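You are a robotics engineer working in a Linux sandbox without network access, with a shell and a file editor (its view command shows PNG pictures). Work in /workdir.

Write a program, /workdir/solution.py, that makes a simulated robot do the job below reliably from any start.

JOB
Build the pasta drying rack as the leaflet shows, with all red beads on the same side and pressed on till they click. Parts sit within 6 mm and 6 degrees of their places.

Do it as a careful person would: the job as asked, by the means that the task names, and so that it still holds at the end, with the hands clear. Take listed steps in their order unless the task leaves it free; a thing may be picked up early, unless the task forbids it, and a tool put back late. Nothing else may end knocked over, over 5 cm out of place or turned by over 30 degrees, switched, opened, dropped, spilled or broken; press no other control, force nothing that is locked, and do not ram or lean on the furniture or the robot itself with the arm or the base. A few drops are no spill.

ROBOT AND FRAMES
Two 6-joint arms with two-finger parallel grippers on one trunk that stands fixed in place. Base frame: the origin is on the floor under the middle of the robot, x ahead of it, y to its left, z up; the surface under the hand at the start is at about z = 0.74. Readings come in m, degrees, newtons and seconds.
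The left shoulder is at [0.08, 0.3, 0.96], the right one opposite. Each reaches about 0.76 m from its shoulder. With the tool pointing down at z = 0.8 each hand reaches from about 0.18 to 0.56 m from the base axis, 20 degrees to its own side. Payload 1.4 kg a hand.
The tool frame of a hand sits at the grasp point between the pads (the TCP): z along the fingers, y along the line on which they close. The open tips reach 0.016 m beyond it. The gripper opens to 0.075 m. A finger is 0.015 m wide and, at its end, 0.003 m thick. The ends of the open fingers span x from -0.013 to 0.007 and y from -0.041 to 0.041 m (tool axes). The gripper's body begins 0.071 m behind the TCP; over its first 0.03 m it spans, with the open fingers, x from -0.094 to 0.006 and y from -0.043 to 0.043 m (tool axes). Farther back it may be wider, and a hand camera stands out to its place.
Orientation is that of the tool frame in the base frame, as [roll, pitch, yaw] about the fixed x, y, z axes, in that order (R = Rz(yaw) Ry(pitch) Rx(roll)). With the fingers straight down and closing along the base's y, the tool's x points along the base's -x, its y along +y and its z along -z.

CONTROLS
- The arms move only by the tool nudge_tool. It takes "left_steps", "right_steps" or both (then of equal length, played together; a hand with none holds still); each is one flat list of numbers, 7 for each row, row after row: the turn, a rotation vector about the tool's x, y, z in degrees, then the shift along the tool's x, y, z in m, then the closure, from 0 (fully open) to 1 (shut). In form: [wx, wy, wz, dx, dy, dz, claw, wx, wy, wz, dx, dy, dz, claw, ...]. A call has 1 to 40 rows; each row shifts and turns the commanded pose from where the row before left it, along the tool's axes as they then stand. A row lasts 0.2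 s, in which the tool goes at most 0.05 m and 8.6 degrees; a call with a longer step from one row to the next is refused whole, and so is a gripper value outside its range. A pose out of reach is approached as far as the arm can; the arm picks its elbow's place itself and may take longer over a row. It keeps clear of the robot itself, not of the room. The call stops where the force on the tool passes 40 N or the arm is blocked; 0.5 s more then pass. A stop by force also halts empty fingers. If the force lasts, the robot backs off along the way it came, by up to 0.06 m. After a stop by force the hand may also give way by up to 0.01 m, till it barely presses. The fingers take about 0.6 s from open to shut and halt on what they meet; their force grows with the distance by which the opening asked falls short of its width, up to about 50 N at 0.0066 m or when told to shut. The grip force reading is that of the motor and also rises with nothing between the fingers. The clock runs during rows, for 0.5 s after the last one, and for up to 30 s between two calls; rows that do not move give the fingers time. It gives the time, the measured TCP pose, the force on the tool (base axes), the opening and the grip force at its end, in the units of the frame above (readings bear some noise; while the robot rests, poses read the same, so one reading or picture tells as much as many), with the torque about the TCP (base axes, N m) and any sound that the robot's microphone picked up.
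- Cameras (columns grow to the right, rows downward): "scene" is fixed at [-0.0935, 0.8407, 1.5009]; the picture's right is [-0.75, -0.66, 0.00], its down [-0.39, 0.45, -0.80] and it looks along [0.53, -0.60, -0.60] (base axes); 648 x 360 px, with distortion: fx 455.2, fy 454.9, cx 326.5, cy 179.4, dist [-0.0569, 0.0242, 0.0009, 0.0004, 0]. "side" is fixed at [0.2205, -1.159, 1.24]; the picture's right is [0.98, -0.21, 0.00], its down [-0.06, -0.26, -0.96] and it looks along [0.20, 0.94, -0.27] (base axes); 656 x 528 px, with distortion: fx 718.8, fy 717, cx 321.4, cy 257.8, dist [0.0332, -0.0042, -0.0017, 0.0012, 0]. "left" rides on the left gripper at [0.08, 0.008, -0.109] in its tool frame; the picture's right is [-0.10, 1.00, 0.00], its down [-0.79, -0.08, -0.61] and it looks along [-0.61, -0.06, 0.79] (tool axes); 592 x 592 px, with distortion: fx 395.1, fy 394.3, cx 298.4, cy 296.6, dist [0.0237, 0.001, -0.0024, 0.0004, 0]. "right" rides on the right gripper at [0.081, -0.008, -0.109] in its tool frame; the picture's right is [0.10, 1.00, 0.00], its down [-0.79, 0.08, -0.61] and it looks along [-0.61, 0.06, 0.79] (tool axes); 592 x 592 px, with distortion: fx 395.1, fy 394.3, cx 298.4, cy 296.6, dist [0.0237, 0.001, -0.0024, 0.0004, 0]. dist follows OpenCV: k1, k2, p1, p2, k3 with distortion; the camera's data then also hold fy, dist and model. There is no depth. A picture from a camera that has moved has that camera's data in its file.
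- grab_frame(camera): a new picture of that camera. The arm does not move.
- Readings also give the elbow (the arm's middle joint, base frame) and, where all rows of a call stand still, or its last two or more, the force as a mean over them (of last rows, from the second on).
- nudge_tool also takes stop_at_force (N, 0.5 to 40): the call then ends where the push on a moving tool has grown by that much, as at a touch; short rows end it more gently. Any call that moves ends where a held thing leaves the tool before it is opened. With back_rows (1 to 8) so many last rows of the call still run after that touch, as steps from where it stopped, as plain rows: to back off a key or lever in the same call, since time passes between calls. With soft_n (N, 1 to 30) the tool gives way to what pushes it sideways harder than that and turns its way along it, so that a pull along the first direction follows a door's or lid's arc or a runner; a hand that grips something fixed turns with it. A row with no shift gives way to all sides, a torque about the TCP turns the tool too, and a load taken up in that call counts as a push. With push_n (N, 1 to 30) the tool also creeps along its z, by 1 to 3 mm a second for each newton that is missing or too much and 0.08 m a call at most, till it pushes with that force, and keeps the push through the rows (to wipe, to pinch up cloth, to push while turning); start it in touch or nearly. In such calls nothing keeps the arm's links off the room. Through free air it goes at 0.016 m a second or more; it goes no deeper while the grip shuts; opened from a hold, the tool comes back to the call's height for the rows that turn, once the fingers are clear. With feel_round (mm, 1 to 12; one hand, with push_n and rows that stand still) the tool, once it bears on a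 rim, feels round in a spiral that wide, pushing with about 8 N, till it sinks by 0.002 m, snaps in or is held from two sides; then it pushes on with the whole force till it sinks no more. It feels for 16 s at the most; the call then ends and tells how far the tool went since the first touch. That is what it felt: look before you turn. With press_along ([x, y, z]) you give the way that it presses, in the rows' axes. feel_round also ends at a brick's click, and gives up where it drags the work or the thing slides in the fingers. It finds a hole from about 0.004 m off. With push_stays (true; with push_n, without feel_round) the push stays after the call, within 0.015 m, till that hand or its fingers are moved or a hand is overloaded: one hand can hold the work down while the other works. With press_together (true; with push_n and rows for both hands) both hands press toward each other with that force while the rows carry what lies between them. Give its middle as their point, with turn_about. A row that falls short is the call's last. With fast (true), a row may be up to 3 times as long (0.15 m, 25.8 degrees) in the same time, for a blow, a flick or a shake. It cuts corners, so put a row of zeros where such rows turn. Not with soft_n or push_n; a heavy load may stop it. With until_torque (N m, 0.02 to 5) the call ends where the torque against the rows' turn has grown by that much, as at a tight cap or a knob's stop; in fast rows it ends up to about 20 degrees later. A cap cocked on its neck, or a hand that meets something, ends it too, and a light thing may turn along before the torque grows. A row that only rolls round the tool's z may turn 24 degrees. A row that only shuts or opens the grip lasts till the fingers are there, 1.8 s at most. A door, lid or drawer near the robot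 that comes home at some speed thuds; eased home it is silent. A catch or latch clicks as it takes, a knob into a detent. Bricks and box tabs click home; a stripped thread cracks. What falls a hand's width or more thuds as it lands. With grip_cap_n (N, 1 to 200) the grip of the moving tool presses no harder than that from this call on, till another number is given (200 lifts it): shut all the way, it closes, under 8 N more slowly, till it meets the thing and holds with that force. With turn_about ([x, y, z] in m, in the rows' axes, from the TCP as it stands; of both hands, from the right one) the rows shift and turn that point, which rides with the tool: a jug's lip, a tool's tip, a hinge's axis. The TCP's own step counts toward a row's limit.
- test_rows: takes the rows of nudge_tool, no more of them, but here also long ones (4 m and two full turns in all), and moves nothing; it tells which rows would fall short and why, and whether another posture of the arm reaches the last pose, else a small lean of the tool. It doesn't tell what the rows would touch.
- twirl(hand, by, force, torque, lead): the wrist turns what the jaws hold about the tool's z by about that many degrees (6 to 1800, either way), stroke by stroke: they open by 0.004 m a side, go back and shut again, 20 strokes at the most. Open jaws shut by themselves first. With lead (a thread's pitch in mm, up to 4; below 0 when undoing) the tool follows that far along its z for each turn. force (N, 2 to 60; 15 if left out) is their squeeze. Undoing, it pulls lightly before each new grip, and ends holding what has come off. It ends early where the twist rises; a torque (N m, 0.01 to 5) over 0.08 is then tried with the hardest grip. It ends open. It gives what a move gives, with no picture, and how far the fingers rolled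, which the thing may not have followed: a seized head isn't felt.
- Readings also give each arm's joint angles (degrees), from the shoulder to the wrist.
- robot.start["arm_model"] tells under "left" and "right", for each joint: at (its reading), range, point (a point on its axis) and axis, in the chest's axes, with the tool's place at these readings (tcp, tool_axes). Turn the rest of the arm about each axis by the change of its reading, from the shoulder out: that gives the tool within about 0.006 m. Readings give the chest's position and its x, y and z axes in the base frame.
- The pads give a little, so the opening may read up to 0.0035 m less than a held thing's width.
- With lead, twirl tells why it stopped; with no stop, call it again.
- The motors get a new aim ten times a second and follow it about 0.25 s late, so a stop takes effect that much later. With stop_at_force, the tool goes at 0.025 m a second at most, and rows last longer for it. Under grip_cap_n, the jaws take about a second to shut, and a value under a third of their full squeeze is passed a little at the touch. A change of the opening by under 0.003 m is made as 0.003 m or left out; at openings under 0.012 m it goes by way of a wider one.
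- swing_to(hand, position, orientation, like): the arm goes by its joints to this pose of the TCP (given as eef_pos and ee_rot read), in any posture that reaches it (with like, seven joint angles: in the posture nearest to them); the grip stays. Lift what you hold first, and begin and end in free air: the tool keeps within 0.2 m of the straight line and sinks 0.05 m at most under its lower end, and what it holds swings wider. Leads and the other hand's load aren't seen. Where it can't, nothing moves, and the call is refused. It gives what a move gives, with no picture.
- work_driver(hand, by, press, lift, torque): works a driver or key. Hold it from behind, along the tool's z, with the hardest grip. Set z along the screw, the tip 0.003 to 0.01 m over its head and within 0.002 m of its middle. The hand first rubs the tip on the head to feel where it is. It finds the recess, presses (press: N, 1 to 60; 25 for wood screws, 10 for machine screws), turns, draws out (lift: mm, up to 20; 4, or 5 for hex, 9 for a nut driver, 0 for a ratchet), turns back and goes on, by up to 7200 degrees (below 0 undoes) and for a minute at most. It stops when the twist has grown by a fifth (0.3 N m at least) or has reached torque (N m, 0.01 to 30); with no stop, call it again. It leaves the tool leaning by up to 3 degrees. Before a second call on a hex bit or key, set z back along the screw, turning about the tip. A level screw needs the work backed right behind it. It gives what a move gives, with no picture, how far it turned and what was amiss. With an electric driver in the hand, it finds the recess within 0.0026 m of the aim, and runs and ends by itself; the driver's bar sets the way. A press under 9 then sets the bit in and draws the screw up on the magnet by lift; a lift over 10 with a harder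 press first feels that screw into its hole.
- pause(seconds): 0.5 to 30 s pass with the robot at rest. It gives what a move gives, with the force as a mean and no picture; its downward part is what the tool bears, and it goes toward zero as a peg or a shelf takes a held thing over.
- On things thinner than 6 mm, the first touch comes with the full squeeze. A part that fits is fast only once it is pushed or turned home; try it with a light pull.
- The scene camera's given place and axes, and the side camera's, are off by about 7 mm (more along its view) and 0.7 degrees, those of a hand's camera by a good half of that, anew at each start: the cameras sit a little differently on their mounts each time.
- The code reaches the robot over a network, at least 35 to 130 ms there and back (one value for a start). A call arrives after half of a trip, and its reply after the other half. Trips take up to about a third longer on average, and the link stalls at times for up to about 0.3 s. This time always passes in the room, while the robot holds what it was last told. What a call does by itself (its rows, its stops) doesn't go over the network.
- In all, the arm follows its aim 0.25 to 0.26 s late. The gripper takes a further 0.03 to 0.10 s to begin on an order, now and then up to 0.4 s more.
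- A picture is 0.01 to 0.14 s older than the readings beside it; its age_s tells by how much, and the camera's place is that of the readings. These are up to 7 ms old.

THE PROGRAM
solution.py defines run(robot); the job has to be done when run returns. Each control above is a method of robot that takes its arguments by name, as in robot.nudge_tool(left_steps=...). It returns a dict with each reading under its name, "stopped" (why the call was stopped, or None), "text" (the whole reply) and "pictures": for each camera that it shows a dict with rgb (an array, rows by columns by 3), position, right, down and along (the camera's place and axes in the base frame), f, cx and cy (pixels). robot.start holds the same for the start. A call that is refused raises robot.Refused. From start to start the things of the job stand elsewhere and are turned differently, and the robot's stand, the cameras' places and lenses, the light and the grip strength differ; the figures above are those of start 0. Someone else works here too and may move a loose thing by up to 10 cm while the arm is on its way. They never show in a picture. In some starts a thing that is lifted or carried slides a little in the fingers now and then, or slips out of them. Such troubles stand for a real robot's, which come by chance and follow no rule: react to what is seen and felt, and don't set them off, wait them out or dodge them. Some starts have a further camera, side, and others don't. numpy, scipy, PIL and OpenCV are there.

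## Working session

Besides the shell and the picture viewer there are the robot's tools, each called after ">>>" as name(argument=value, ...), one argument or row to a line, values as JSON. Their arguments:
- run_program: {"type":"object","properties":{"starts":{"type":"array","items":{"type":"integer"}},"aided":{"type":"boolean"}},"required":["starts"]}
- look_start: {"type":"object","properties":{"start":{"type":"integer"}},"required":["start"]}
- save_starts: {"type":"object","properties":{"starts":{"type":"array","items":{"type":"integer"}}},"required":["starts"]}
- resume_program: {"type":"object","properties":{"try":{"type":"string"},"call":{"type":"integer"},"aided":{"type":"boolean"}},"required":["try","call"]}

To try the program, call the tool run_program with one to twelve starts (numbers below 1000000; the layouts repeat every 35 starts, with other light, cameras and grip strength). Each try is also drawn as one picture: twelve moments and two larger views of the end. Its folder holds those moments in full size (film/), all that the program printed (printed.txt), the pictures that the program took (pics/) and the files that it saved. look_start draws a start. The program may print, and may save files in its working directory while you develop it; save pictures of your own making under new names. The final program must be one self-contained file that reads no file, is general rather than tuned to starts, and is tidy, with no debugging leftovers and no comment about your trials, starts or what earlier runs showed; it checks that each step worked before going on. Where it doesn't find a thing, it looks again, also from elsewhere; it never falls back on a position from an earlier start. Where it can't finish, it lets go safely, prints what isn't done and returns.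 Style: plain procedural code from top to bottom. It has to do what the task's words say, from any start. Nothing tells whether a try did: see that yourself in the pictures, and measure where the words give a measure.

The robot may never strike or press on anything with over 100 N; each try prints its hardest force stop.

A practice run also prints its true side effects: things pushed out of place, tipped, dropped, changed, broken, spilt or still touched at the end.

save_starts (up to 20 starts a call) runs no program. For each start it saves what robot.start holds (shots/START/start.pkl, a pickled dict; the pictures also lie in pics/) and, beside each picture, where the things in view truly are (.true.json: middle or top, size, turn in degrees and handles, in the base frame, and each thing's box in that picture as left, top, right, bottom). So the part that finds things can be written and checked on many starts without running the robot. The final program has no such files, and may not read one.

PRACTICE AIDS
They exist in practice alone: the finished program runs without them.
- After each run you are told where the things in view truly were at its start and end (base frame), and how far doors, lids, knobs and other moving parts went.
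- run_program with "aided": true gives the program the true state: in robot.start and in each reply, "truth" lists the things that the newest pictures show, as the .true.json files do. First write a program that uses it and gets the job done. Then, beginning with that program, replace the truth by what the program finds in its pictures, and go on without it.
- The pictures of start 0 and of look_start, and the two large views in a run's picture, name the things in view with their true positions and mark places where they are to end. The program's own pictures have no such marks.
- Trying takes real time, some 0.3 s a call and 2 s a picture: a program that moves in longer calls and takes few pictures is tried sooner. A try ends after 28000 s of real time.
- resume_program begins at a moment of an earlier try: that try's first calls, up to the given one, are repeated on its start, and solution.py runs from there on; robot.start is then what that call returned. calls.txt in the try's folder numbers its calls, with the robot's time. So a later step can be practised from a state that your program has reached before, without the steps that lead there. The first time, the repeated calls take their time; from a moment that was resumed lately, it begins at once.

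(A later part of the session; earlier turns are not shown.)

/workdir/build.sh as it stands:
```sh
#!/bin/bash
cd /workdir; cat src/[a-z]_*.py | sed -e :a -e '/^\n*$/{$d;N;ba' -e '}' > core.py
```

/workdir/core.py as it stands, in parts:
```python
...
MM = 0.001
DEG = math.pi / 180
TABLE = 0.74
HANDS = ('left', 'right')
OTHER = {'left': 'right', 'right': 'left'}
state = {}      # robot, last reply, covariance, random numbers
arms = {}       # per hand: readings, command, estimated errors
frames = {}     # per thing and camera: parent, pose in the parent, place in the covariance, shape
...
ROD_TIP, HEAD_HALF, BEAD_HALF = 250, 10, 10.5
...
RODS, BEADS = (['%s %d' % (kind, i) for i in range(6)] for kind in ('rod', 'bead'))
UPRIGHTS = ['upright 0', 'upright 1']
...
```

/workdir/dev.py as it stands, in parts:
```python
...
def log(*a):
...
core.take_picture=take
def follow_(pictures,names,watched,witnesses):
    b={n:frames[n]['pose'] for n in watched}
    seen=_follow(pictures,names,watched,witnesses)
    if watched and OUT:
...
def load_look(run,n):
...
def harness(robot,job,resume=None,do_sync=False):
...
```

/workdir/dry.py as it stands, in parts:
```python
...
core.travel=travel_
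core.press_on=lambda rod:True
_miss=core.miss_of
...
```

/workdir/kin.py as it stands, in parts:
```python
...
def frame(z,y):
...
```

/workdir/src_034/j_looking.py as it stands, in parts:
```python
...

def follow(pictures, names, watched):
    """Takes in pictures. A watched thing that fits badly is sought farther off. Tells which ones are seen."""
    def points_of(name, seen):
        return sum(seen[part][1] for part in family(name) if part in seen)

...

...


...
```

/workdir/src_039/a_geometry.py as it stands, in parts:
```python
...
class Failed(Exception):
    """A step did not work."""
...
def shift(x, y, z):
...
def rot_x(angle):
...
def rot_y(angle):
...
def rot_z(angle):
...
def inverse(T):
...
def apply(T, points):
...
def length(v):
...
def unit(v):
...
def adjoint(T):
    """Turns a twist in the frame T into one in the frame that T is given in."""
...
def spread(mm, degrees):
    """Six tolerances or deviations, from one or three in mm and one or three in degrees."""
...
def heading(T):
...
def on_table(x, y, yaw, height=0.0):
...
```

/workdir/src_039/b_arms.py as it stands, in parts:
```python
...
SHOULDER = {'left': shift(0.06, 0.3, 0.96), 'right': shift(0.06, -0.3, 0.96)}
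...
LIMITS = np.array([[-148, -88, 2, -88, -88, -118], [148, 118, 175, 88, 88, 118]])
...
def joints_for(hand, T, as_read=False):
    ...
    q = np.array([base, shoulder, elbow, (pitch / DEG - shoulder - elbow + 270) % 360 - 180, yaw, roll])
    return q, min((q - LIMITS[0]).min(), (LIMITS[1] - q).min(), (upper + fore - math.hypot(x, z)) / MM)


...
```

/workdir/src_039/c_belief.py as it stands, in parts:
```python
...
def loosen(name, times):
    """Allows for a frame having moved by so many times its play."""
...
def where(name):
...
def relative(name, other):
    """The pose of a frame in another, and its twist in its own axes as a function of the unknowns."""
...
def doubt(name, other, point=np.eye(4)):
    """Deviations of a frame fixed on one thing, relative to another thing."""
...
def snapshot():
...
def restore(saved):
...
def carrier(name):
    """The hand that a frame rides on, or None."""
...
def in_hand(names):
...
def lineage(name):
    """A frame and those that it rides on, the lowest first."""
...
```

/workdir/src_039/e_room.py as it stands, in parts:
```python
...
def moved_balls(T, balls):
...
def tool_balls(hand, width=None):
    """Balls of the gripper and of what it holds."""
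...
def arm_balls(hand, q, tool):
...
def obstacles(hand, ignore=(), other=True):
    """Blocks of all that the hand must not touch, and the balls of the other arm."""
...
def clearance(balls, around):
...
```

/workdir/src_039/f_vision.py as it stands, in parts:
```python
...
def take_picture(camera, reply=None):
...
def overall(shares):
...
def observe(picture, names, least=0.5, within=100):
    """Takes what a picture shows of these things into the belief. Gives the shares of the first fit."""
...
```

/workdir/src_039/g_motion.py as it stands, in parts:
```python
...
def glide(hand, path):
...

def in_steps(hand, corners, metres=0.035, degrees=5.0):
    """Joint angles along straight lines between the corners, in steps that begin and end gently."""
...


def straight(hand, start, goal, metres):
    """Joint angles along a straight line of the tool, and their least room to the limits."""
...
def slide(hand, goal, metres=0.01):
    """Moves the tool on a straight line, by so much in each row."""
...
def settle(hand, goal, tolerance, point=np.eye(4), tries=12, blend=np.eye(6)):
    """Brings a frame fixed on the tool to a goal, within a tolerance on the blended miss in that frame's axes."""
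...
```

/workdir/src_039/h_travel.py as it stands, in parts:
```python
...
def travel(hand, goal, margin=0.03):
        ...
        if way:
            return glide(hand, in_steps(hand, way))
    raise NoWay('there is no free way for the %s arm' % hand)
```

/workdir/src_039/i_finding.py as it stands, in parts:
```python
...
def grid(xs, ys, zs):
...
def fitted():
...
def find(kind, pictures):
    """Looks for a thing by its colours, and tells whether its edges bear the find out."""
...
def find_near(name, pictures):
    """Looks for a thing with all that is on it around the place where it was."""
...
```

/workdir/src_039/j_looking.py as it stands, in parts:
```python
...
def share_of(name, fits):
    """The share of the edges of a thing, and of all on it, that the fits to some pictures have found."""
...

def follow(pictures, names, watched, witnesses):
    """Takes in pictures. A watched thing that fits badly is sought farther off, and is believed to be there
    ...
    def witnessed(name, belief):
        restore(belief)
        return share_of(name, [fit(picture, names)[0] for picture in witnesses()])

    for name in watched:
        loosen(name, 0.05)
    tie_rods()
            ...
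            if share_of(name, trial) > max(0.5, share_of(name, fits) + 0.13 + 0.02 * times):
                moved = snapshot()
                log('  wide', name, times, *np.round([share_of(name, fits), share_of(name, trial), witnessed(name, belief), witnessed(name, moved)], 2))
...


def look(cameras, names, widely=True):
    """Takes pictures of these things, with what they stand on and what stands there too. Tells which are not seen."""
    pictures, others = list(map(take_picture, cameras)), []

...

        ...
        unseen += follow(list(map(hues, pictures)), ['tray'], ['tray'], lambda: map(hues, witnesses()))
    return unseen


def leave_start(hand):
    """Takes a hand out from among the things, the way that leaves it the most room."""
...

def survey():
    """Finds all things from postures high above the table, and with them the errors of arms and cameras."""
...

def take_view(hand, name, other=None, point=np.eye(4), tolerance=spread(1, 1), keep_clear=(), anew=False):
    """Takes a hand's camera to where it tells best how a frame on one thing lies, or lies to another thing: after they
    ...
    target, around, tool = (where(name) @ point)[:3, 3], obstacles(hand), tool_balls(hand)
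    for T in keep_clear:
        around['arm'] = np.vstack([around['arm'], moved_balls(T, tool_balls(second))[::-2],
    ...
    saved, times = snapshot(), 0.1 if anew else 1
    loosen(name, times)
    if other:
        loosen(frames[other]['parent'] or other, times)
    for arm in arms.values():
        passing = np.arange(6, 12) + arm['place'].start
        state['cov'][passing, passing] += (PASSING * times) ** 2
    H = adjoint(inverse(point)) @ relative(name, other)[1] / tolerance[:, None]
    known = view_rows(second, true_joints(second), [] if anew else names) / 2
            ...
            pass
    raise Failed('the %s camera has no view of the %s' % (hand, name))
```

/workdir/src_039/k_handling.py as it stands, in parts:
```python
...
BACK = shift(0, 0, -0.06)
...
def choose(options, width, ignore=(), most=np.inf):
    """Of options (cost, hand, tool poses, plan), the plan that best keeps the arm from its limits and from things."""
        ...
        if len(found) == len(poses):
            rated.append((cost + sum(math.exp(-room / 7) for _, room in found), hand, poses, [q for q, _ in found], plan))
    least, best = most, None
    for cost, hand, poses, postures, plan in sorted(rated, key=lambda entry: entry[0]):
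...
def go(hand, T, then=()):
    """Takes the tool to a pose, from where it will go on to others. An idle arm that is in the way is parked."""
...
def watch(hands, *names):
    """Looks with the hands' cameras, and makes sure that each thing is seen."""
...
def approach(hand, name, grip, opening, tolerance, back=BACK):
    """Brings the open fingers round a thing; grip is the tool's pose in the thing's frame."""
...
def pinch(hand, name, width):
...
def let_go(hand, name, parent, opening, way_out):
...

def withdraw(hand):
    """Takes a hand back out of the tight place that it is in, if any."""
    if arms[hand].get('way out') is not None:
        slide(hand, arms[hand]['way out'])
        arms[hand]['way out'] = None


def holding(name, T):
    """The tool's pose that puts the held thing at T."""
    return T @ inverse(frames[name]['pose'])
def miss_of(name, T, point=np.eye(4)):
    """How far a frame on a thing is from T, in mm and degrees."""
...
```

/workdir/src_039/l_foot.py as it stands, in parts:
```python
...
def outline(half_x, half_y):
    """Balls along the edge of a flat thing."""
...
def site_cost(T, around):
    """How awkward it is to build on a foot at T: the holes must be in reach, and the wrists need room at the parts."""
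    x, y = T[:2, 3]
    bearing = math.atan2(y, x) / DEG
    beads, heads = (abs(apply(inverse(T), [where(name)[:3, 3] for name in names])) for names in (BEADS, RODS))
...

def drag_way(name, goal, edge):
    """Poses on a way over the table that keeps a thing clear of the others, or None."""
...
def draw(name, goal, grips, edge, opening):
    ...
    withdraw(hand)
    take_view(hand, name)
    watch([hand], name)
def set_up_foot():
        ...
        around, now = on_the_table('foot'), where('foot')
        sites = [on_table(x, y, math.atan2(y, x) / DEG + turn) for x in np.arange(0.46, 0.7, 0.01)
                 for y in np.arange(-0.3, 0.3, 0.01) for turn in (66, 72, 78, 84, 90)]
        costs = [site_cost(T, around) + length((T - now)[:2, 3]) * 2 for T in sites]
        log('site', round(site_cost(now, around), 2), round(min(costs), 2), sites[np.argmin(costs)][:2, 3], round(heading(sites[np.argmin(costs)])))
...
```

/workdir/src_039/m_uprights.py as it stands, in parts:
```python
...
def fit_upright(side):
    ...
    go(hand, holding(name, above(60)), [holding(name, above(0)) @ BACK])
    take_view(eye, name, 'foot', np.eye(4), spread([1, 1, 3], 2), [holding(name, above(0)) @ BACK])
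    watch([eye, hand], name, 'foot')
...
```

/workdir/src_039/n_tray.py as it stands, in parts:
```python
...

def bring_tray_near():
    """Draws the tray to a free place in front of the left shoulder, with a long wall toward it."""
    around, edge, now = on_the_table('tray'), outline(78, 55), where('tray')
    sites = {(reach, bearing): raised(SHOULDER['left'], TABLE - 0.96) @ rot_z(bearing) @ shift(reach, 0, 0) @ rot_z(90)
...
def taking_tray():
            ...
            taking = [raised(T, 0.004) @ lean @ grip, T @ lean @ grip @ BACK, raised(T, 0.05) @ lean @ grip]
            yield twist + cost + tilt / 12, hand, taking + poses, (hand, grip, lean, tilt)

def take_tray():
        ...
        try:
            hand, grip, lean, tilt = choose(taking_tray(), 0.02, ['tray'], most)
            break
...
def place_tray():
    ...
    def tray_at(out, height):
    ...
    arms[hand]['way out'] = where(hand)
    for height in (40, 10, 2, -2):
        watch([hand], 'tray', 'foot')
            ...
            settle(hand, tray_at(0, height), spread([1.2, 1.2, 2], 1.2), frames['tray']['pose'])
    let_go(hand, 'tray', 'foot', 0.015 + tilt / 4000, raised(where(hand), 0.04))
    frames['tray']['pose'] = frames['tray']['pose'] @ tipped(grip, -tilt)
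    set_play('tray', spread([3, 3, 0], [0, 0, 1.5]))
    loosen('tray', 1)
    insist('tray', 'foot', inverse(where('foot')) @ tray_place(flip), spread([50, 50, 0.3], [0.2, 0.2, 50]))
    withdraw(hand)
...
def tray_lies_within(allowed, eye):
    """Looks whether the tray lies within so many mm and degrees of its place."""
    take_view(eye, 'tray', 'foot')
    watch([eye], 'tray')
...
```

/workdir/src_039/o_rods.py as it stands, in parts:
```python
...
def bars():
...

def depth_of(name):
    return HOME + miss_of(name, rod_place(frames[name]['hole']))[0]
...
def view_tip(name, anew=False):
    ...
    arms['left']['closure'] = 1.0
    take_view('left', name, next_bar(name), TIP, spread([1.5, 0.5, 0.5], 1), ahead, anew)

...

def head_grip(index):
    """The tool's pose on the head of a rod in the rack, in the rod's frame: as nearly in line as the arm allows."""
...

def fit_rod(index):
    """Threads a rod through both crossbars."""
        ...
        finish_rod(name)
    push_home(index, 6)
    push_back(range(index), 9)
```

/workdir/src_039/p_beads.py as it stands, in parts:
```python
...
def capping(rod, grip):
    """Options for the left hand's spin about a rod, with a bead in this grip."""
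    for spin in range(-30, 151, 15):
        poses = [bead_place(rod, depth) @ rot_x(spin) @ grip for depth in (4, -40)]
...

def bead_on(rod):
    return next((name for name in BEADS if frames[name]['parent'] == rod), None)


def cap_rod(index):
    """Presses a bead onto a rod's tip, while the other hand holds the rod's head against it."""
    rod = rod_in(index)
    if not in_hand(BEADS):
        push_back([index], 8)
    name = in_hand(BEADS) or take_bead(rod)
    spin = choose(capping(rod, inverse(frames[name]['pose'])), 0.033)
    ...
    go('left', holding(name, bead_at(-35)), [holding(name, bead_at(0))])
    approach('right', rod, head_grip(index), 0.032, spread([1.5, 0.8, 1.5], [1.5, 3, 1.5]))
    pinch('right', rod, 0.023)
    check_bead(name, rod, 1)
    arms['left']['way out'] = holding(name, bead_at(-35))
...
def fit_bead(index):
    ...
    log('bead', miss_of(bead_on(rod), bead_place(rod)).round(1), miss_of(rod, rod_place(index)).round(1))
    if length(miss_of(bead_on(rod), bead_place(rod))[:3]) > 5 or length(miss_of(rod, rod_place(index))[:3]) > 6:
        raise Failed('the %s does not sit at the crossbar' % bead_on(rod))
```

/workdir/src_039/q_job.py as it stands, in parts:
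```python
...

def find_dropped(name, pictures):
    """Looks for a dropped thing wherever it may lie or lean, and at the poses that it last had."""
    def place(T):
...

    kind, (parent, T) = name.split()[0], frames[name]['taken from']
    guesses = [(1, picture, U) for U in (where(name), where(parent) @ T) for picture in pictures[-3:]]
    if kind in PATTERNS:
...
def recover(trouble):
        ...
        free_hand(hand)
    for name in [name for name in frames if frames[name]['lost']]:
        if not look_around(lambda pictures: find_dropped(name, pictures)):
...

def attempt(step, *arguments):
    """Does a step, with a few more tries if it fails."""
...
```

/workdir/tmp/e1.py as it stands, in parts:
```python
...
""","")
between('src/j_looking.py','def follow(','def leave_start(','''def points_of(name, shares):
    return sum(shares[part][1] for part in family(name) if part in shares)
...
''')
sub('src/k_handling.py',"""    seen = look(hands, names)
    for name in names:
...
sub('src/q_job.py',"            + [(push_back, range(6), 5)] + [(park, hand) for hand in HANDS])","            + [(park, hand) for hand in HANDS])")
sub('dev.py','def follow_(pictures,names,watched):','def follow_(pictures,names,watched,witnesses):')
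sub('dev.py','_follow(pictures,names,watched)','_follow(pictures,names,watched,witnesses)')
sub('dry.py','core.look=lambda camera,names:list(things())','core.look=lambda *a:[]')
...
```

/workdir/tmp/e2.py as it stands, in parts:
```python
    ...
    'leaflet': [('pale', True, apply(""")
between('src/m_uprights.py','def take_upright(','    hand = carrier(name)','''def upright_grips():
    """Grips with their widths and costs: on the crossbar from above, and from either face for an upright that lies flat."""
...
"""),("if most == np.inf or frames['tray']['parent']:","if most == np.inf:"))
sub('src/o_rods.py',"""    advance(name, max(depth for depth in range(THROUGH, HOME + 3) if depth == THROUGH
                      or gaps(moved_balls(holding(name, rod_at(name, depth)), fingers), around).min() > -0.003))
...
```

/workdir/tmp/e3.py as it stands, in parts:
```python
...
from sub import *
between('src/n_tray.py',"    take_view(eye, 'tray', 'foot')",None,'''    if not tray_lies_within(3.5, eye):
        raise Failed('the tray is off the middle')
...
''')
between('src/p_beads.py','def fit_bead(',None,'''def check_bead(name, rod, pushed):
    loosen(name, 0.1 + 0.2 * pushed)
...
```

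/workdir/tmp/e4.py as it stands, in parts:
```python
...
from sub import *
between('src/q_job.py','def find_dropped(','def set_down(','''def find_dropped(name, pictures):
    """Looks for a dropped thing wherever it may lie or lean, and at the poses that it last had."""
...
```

View /workdir/tmp/m.png

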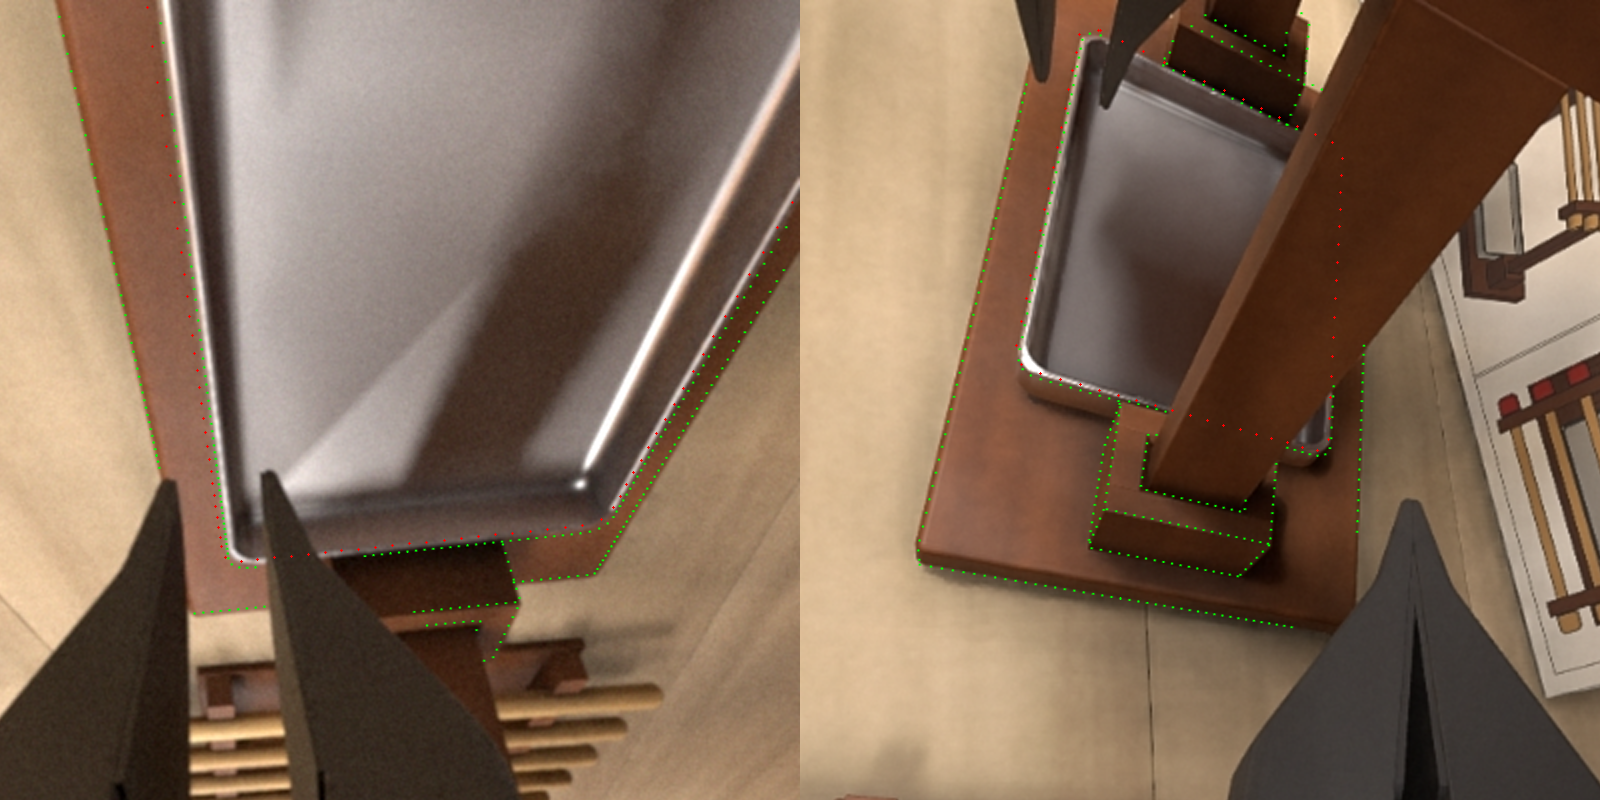

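```bash
cd /workdir && cat > tmp/e40.py <<'E'
import sys;sys.path.insert(0,'/workdir')
from sub import *
# 3: room with offsets
sub('src/b_arms.py',"""    return q, min((q - LIMITS[0]).min(), (LIMITS[1] - q).min(), (upper + fore - math.hypot(x, z)) / MM)
""","""    both = np.array([q, q if as_read else q - arms[hand]['errors'][:6]])
    return q, min((both - LIMITS[0]).min(), (LIMITS[1] - both).min(), (upper + fore - math.hypot(x, z)) / MM)
""")
sub('src/k_handling.py',("""            rated.append((cost + sum(math.exp(-room / 7) for _, room in found), hand, poses, [q for q, _ in found], plan))
""","""            postures, rooms = zip(*found)
            cost += sum(math.exp(-room / 7) for room in rooms) + 3 * math.exp((2 - min(rooms)) / 2.5)
            rated.append((cost, hand, poses, postures, plan))
"""),("""    if arms[hand].get('way out') is not None:
        slide(hand, arms[hand]['way out'])
        arms[hand]['way out'] = None
""","""    if arms[hand].get('way out') is not None:
        try:
            slide(hand, arms[hand]['way out'])
        except NoWay:
            back_off(hand)
        arms[hand]['way out'] = None
"""))
between('src/j_looking.py','def leave_start(hand):','def survey():','''def back_off(hand):
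    """Takes a hand out from among the things, the way that leaves it the most room."""
    start, around, balls = where(hand), obstacles(hand, other=False), tool_balls(hand)

    def merit(way):
        path, room = way
        return np.mean([min(0.04, clearance(arm_balls(hand, q, balls), around)) for q in path]) + min(room - 3, 0) * 0.005

    ways = sorted(unit(state['random'].normal(size=(150, 3)) + [-0.7, 0, 0.3]), key=lambda way: way[0])
    glide(hand, max((straight(hand, start, shift(*way * 0.07) @ start, 0.01) for way in ways), key=merit)[0])


''')
sub('src/j_looking.py','leave_start(hand)','back_off(hand)')
# 4: no witnesses
between('src/j_looking.py','def follow(','    for name in watched:\n        loosen','''def follow(pictures, names, watched):
    """Takes in pictures. A watched thing that fits badly is sought farther off. Tells which things are not seen."""
''')
between('src/j_looking.py','                moved = snapshot()','    restore(belief)\n    return [name for name in watched','''                log('  wide', name, times, *np.round([share_of(name, fits), share_of(name, trial)], 2))
                fits, belief, loosened = trial, snapshot(), loosened + [(name, times)]
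''')
between('src/j_looking.py','    pictures, others = list(map','    return unseen','''    pictures = list(map(take_picture, cameras))
    watched = list(dict.fromkeys(part for name in names for part in lineage(name)))
    unseen = follow(pictures, [name for name in fitted() if lineage(name)[0] in watched],
                    [name for name in watched if name != 'tray' and widely])
    if 'tray' in watched:
        unseen += follow(list(map(hues, pictures)), ['tray'], ['tray'])
''')
sub('dev.py',('def follow_(pictures,names,watched,witnesses):','def follow_(pictures,names,watched):'),('_follow(pictures,names,watched,witnesses)','_follow(pictures,names,watched)'))
sub('src/q_job.py',("""    kind, (parent, T) = name.split()[0], frames[name]['taken from']
""","""    kind, (parent, T) = name.split()[0], frames[name].get('taken from', (name, np.eye(4)))
    if kind == 'tray' and find(kind, pictures):
        return True
"""),("def find_dropped(name, pictures):\n    \"\"\"Looks for a dropped thing wherever","def find_lost(name, pictures):\n    \"\"\"Looks for a part wherever"))
between('src/q_job.py',"    for name in [name for name in frames if frames[name]['lost']]:",'def attempt(','''    lowest = lineage(trouble.name)[0] if isinstance(trouble, Unseen) and not carrier(trouble.name) else None
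    if lowest in ['tray'] + UPRIGHTS + RODS + BEADS:
        frames[lowest]['lost'] = True
    elif lowest and not look_around(lambda pictures: find_near(lowest, pictures)):
        raise Failed('the %s is not found again' % lowest)
    for name in [name for name in frames if frames[name]['lost']]:
        if not look_around(lambda pictures: find_lost(name, pictures)):
            raise Failed('the %s is not found again' % name)
        if name in RODS and depth_of(name) > 10 and where(name)[2, 3] > TABLE + 0.15:
            frames[name]['bars'] = 1


''')
# take_view with lists
between('src/j_looking.py','def take_view(','    for T in keep_clear:','''def take_view(hand, parts, other=None, point=np.eye(4), tolerance=spread(1, 1), keep_clear=(), anew=False):
    """Takes a hand's camera to where it tells best how a frame on some things lies, or lies to another thing: after they
    have moved, or anew, to add to the last look. The other hand must stay free to go through the poses in keep_clear."""
    random, second, names = state['random'], OTHER[hand], parts + [other] if other else parts
    target = np.mean([where(name) @ point for name in parts], 0)[:3, 3]
    around, tool = obstacles(hand), tool_balls(hand)
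''')
sub('src/j_looking.py',("""    loosen(name, times)
    if other:
        loosen(frames[other]['parent'] or other, times)
""","""    for name in parts + [frames[other]['parent'] or other] if other else parts:
        loosen(name, times)
"""),("H = adjoint(inverse(point)) @ relative(name, other)[1] / tolerance[:, None]","H = np.vstack([adjoint(inverse(point)) @ relative(name, other)[1] / tolerance[:, None] for name in parts])"),("% (hand, name))","% (hand, parts[0]))"))
sub('src/l_foot.py','take_view(hand, name)','take_view(hand, [name])')
sub('src/m_uprights.py',"take_view(eye, name, 'foot'","take_view(eye, [name], 'foot'")
sub('src/o_rods.py',"take_view('left', name, next_bar","take_view('left', [name], next_bar")
# 5: site
between('src/l_foot.py','    x, y = T[:2, 3]\n    bearing','def drag_way','''    T = T if T[1, 0] > 0 else T @ rot_z(180)
    x, y = T[:2, 3]
    bearing = math.atan2(y, x) / DEG
    beads, heads = (abs(apply(inverse(T), [where(name)[:3, 3] for name in names])) for names in (BEADS, RODS))
    left, right = (length((apply(T, [side, 0.03, 0]) - SHOULDER[hand][:3, 3])[:2]) for hand, side in zip(HANDS, (0.23, -0.23)))
    excesses = [(0.015 - clearance(moved_balls(T, outline(134.3, 73.7)), around)) / 0.008,
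                (math.hypot(x, y) - 0.625) / 0.025, (left - 0.567) / 0.012, (right - 0.595) / 0.012,
                (0.17 - beads[:, 1].min()) / 0.017, (0.065 - length((heads[:, :2] - 0.115).clip(0)).min()) / 0.02]
    return np.exp(excesses).sum() + ((heading(T) - 78 - max(bearing, 0)) / 12) ** 2 + ((bearing - 5) / 20) ** 2


''')
sub('src/l_foot.py',"""        sites = [on_table(x, y, math.atan2(y, x) / DEG + turn) for x in np.arange(0.46, 0.7, 0.01)
                 for y in np.arange(-0.3, 0.3, 0.01) for turn in (66, 72, 78, 84, 90)]
""","""        sites = [on_table(*site) for site in grid(np.arange(0.46, 0.7, 0.01), np.arange(-0.3, 0.3, 0.01), range(68, 100, 5))]
""")
# 6: tray
between('src/n_tray.py','    for height in (40, 10, 2, -2):',"    let_go(hand, 'tray'",'''    for camera, height in ((hand, 40), (hand, 10), (eye, 3), (eye, 2), (None, -2)):
        if height == 3:
            take_view(eye, ['tray'], 'foot', keep_clear=[arms[hand]['way out']])
            loosen('tray', 2)
        if camera:
            watch([camera], 'tray', 'foot')
        log(' ', height, miss_of('tray', tray_at(0, 0)).round(1))
        slide(hand, holding('tray', tray_at(0, height)), 0.005)
        if camera:
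            settle(hand, tray_at(0, height), spread([1, 1, 2] if camera == eye else 2, 1.2), frames['tray']['pose'])
''')
sub('src/n_tray.py',("""    withdraw(hand)
    watch([hand], 'tray')
    if not""","""    withdraw(hand)
    if not"""),("take_view(eye, 'tray', 'foot')","take_view(eye, ['tray'], 'foot')"),("""    loosen('tray', 1)
    if in_hand(['tray']) or not tray_lies_within(5, 'left'):""","""    if in_hand(['tray']) or not tray_lies_within(5.5, 'left'):"""))
# 2: rods home
between('src/o_rods.py','def head_grip(index):','def fit_rod(index):','''def head_grips():
    """The tool's poses on the head of a rod in the rack, in the rod's frame."""
    return [rot_x(spin) @ shift(-0.009, 0, 0.002) @ rot_y(180 - pitch) for pitch in range(40, 91, 5) for spin in range(-150, 31, 10)]


def gauge_rods(names):
    """Looks at the heads of rods in the rack. As a head can be taken for its own far side, it tries several depths for each."""
    shaken(1)
    take_view('right', names, bars()[0], np.eye(4), spread([0.5, 3, 3], 5))
    depths = {name: depth_of(name) for name in names}
    watch(['right'], bars()[0])
    picture = take_picture('right')
    for name in names:
        before, trials = snapshot(), []
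        for depth in range(HOME - 2, HOME - 35, -5):
            restore(before)
            lay_rod(name, depth, 2.5)
            share = overall(observe(picture, [name]))
            trials.append((share - 0.001 * abs(depth_of(name) - depths[name]), snapshot()))
        restore(max(trials, key=lambda trial: trial[0])[1])


def push_home(name, beyond):
    """Pushes a rod's head toward the crossbar with the fingertips, aiming so many mm beyond its place."""
    def tool_for(grip, depth):
        return rod_place(frames[name]['hole'], HOME + depth - HEAD_HALF) @ shift(*-apply(grip, [-0.002, 0, 0.016])) @ grip

    clear = min(-40, depth_of(name) - HOME - 30)
    grip = choose([(press_cost('right', tool_for(grip, 0), where(name)[:3, 0]), 'right', [tool_for(grip, 0), tool_for(grip, clear)], grip)
                   for grip in head_grips()], 0.004, [name])
    arms['right']['closure'] = 0.95
    go('right', tool_for(grip, clear), [tool_for(grip, 0)])
    watch(['right'], bars()[0])
    arms['right']['way out'] = tool_for(grip, clear)
    slide('right', tool_for(grip, beyond), 0.004)
    withdraw('right')
    lay_rod(name, HOME - 1, 5)


def push_rods_home():
    """Pushes back the rods without a bead that stand out, as they creep while the rack is worked on."""
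    names = [name for name in RODS if frames[name]['parent'] == 'foot' and not bead_on(name)]
    for beyond, allowed in ((3, 6), (5, 7), (7, 8), (None, 11)):
        gauge_rods(names)
        log('home', *['%.0f' % (HOME - depth_of(name)) for name in sorted(names, key=lambda name: frames[name]['hole'])])
        out = sorted((name for name in names if depth_of(name) < HOME - allowed), key=depth_of)
        if not out:
            return
        for name in out if beyond else ():
            push_home(name, beyond)
    raise Failed('the %s does not go home' % out[0])


''')
sub('src/o_rods.py',("""    push_home(index, 6)
    push_back(range(index), 9)
""","""    push_rods_home()
"""),("""def depth_of(name):""","""def bead_on(rod):
    return next((name for name in BEADS if frames[name]['parent'] == rod), None)


def depth_of(name):"""))
sub('src/p_beads.py',("""def bead_on(rod):
    return next((name for name in BEADS if frames[name]['parent'] == rod), None)


""","""def hold_head(rod):
    \"\"\"Takes the head of a rod in the rack, as nearly in line as the arm allows.\"\"\"
    T = rod_place(frames[rod]['hole'], min(depth_of(rod), HOME - 4))
    options = [(press_cost('right', T @ grip, T[:3, 0]), 'right', [T @ grip, T @ grip @ BACK, T @ shift(-0.045, 0, 0) @ grip], grip)
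               for grip in head_grips()]
    approach('right', rod, choose(options, 0.032, [rod]), 0.032, spread([1.5, 0.8, 1.5], [1.5, 3, 1.5]))
    pinch('right', rod, 0.023)


"""),("""    if not in_hand(BEADS):
        push_back([index], 8)
""","""    if index or in_hand(BEADS):
        push_rods_home()
"""),("""    approach('right', rod, head_grip(index), 0.032, spread([1.5, 0.8, 1.5], [1.5, 3, 1.5]))
    pinch('right', rod, 0.023)
    check_bead""","""    hold_head(rod)
    check_bead"""),("range(-30, 151, 15)","range(-30, 151, 10)"),("[:3]) > 5 or length(miss_of(rod, rod_place(index))[:3]) > 6:","[:3]) > 6 or depth_of(rod) < HOME - 12:"))
E
python tmp/e40.py && ./build.sh && python -c "import core" && cat > t15.py <<'E'
"""offline test of the depth gauge on logged right-camera looks"""
from dev import *
import glob
def true_out(p,name):
    t=p['truth'];U=sorted([x for x in t if 'upright' in x['name']],key=lambda x:x['centre'][1]);R=[x for x in t if 'rod' in x['name'] and x['centre'][2]>.9]
    if len(U)<2 or not R: return None
    mid=(np.array(U[0]['centre'])+U[1]['centre'])/2;ax=where(name)[:3,0];c=apply(where(name),[.12,0,0])
    r=min(R,key=lambda x:length(np.cross(np.array(x['centre'])-c,ax)))
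    if length(np.cross(np.array(r['centre'])-c,ax))>.015: return None
    return -((np.array(r['centre'])-mid)@ax/MM+3)
for run in sys.argv[1:]:
    run='039_start'+run
    ms=[int(l.split()[0]) for l in open(f'runs/{run}/out.txt') if ' home ' in l]
    for m in ms[2::2]:
        try: p=load_look(run,m)
        except FileNotFoundError: continue
        follow([p],[n for n in fitted() if lineage(n)[0]=='foot'],['foot',bars()[0]])
        names=[n for n in RODS if frames[n]['parent']=='foot' and not bead_on(n)];o=[]
        for name in names:
            d0=depth_of(name);before,tr=snapshot(),[]
            for depth in range(HOME-2,HOME-35,-5):
                restore(before);lay_rod(name,depth,2.5);s=overall(observe(p,[name]));tr.append((s,HOME-depth_of(name),doubt(name,bars()[0])[0]/MM))
            restore(before);b=max(tr);t=true_out(p,name);alt=max([x for x in tr if abs(x[1]-b[1])>6] or [(0,0,0)])
            o.append('%s/%.0f(%.2f±%.1f|%.0f %.2f)'%('?' if t is None else '%.0f'%t,b[1],b[0],b[2],alt[1],alt[0]))
        print(run[9:],m,p['camera'][0],' '.join(o))
E
time python t15.py 63 1 43 2>&1 | cut -c1-220 | tail -30
```

```text
63 368 l 3/4(0.80±0.6|26 0.57) 18/19(0.88±0.7|-4 0.67)
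63 454 l 2/5(0.86±0.6|25 0.61) -3/0(0.65±0.6|17 0.46) 19/21(0.85±0.7|2 0.77)
63 513 l 3/6(0.71±0.7|32 0.44) -2/2(0.89±0.6|22 0.64) -2/3(0.75±0.6|23 0.54) 20/25(0.76±0.8|5 0.65)
63 583 l 4/32(0.00±2.6|22 0.00) -1/4(0.76±0.7|32 0.00) -0/24(0.53±0.9|32 0.00) -2/1(0.82±0.6|22 0.44) 21/26(0.87±1.0|10 0.72)
63 649 l 5/32(0.00±2.6|22 0.00) -0/4(0.83±0.6|23 0.56) 0/5(0.70±0.7|27 0.41) -2/2(0.85±0.6|18 0.60) -3/2(0.87±0.6|19 0.56) 22/32(0.00±2.6|22 0.00)
1 393 l 8/9(0.81±0.7|29 0.64) 12/2(0.75±1.6|12 0.68) 16/17(0.74±0.9|-2 0.71)
1 401 l 7/9(0.78±0.6|29 0.57) 12/12(0.67±0.6|32 0.43) -0/1(0.78±0.6|32 0.00)
1 408 l 7/9(0.81±0.6|30 0.60) -2/1(0.70±0.6|20 0.50) -1/1(0.81±0.7|21 0.51)
1 472 l 4/6(0.78±0.6|24 0.56) 10/11(0.72±0.6|-7 0.63) 2/3(0.73±0.7|32 0.00) 3/2(0.87±0.7|22 0.47)
1 533 l 6/7(0.49±0.6|27 0.43) 7/7(0.80±0.7|26 0.62) 1/3(0.67±0.8|18 0.59) 3/3(0.81±0.8|15 0.69) 4/23(0.58±0.9|3 0.57)
1 594 s 5/32(0.00±2.6|22 0.00) 2/18(0.76±2.2|11 0.76) 8/19(0.83±2.2|12 0.83) 2/10(0.80±2.2|3 0.79) 3/10(0.84±2.2|3 0.83) 3/6(0.78±2.3|14 0.70)
1 602 l 5/6(0.77±0.6|26 0.62) 2/3(0.76±0.6|24 0.61) -1/1(0.60±0.6|22 0.47) 2/3(0.80±0.6|32 0.00) 3/5(0.83±0.7|24 0.51) 3/5(0.81±0.8|25 0.55)
1 664 l 4/32(0.00±2.7|22 0.00) 2/3(0.65±0.5|32 0.00) -1/1(0.58±0.5|32 0.00) 2/3(0.77±0.6|24 0.56) -1/0(0.84±0.6|20 0.69)
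43 368 l 25/25(0.89±0.7|4 0.71) 3/2(0.79±0.8|29 0.59)
43 462 l 7/10(0.81±0.7|27 0.55) 4/4(0.78±0.8|28 0.55) 9/10(0.76±0.9|16 0.62)
43 470 l -1/1(0.74±0.6|20 0.57) 5/6(0.85±0.7|25 0.51) 9/9(0.84±0.7|30 0.50)
43 540 l 6/8(0.80±0.7|32 0.00) 3/4(0.79±0.7|32 0.00) 8/9(0.84±0.8|29 0.58) 3/3(0.86±0.9|23 0.65)
43 620 l 7/7(0.78±0.7|27 0.40) -1/1(0.80±0.7|32 0.00) 5/4(0.72±0.7|27 0.44) 10/9(0.74±0.8|27 0.52) 5/6(0.76±0.9|17 0.66)
43 627 l 7/7(0.81±0.5|30 0.65) -1/2(0.78±0.5|25 0.64) 5/5(0.77±0.6|15 0.60) 0/1(0.75±0.6|20 0.62) 5/5(0.76±0.7|22 0.44)
43 690 l -3/1(0.67±0.6|13 0.48) 6/8(0.73±0.8|32 0.00) -0/6(0.61±0.7|16 0.42) 5/32(0.00±2.6|22 0.00) 2/32(0.00±2.6|22 0.00) 6/32(0.00±2.6|22 0.00)
real	0m26.126s
user	0m24.477s
sys	0m1.573s
```

```bash
cd /workdir && sed -i 's/^core.press_on=lambda rod:True/core.press_on=lambda rod:True;core.gauge_rods=lambda n:None/' dry.py && cat t4.py | head -5; cat > strip.py <<'E'
"""core.py -> final.py without the development lines"""
import ast,re,collections
src=open('/workdir/core.py').read().split('\n')
out=[l for l in src if not re.match(r'\s*(log|checkpoint)\(',l)]
text='\n'.join(out);tree=ast.parse(text)
assert not re.search(r'\b(log|checkpoint)\(',text.replace('np.log(',''))
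uses=collections.Counter(n.id for n in ast.walk(tree) if isinstance(n,ast.Name) and isinstance(n.ctx,ast.Load))
for n in tree.body:
    names=[n.name] if isinstance(n,(ast.FunctionDef,ast.ClassDef)) else [x.id for t in n.targets for x in ast.walk(t) if isinstance(x,ast.Name) and isinstance(x.ctx,ast.Store)] if isinstance(n,ast.Assign) else []
    for k in names:
        if not uses[k] and k!='run': print('unused',k)
    if isinstance(n,ast.FunctionDef):
        ld={x.id for x in ast.walk(n) if isinstance(x,ast.Name) and isinstance(x.ctx,ast.Load)}
        st={x.id for x in ast.walk(n) if isinstance(x,ast.Name) and isinstance(x.ctx,ast.Store)}|{a.arg for x in ast.walk(n) if isinstance(x,ast.arguments) for a in x.args}
        if st-ld-{'_'}: print('unused in',n.name,st-ld-{'_'})
open('/workdir/final.py','w').write(text)
print(len(out),'lines, longest',max(map(len,out)))
E
python strip.py; (python t4.py FUTRB 8 6 > tmp/d1.txt 2>&1 & python t4.py FUTRB 30 13 > tmp/d2.txt 2>&1; wait); tail -n 8 tmp/d1.txt tmp/d2.txt | cut -c1-250
```

```text
from top import *
def why(options,width,ignore=()):
    res=[];around={h:obstacles(h,ignore,False) for h in HANDS};F=hand_balls(width)
    for cost,hand,poses,plan in list(options):
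        f=[joints_for(hand,T) for T in poses];r=min(x[1] for x in f)
unused in in_steps {'hand'}
unused in take_tray {'tilt'}
2329 lines, longest 138
==> tmp/d1.txt <==
6 (0.57 0.05 82) F1 U0 U0 T0.8/0.2[0, 0] R3 R2 R3h R2 R3 R1 B3 B3 B3 B3 B2 B2 65s
8 (0.65 0.03 93) F1 U2 U0 T2.3/1.7[0, 16] R3h R2h R1 R1 R1 R1 B4 B3 B4 B4 B3 B3 65s

==> tmp/d2.txt <==
13 (0.60 0.09 88) F5 U0 U0 T4.0/4.7/1.1/0.5[0, 0] R1 R1 R0 R0 R0 R0 B3 B4 B3 B3 B3 B3 55s
30 (0.53 -0.21 77) F3 U5 U1 T4.0/8.1/4.4/3.7[0, 24] R3h R4h R4h R5h R5h R5h B4 B4 B4 B4 B4 B3 68s
```

```bash
cd /workdir && python - <<'E'
from sub import *
sub('src/g_motion.py','def in_steps(hand, corners,','def in_steps(corners,')
sub('src/h_travel.py','in_steps(hand, way)','in_steps(way)')
sub('src/n_tray.py',("poses, (hand, grip, lean, tilt)","poses, (hand, grip, lean)"),("hand, grip, lean, tilt = choose","hand, grip, lean = choose"),("            bring_tray_near()\n    log('tilt', tilt)\n","            bring_tray_near()\n"))
open('mkdev.sh','w').write('''#!/bin/bash
# solution.py = core + logging harness in one file; $1 = body of run
cd /workdir; ./build.sh
{ echo "import os; os.environ['OMP_NUM_THREADS']='1'"; cat core.py; echo; echo "np.set_printoptions(precision=2,suppress=True,linewidth=200)"
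  grep -v 'from devtools' dev.py | sed 's/core\\.//g'; echo; [ -f inject.py ] && cat inject.py; echo "def run(robot): ${1:-harness(robot,whole)}"; } > solution.py
python -c "import solution"
''')
E
chmod +x mkdev.sh; grep -n "in_steps" src/*.py; ./mkdev.sh && python strip.py && rm -rf src_040 && cp -r src src_040 && du -sh runs && df -h /workdir | tail -1
```

```text
src/g_motion.py:69:def in_steps(corners, metres=0.035, degrees=5.0):
src/h_travel.py:53:            return glide(hand, in_steps(way))
2329 lines, longest 138
15G	runs
/dev/vda        252G   16G   66G  20% /
```

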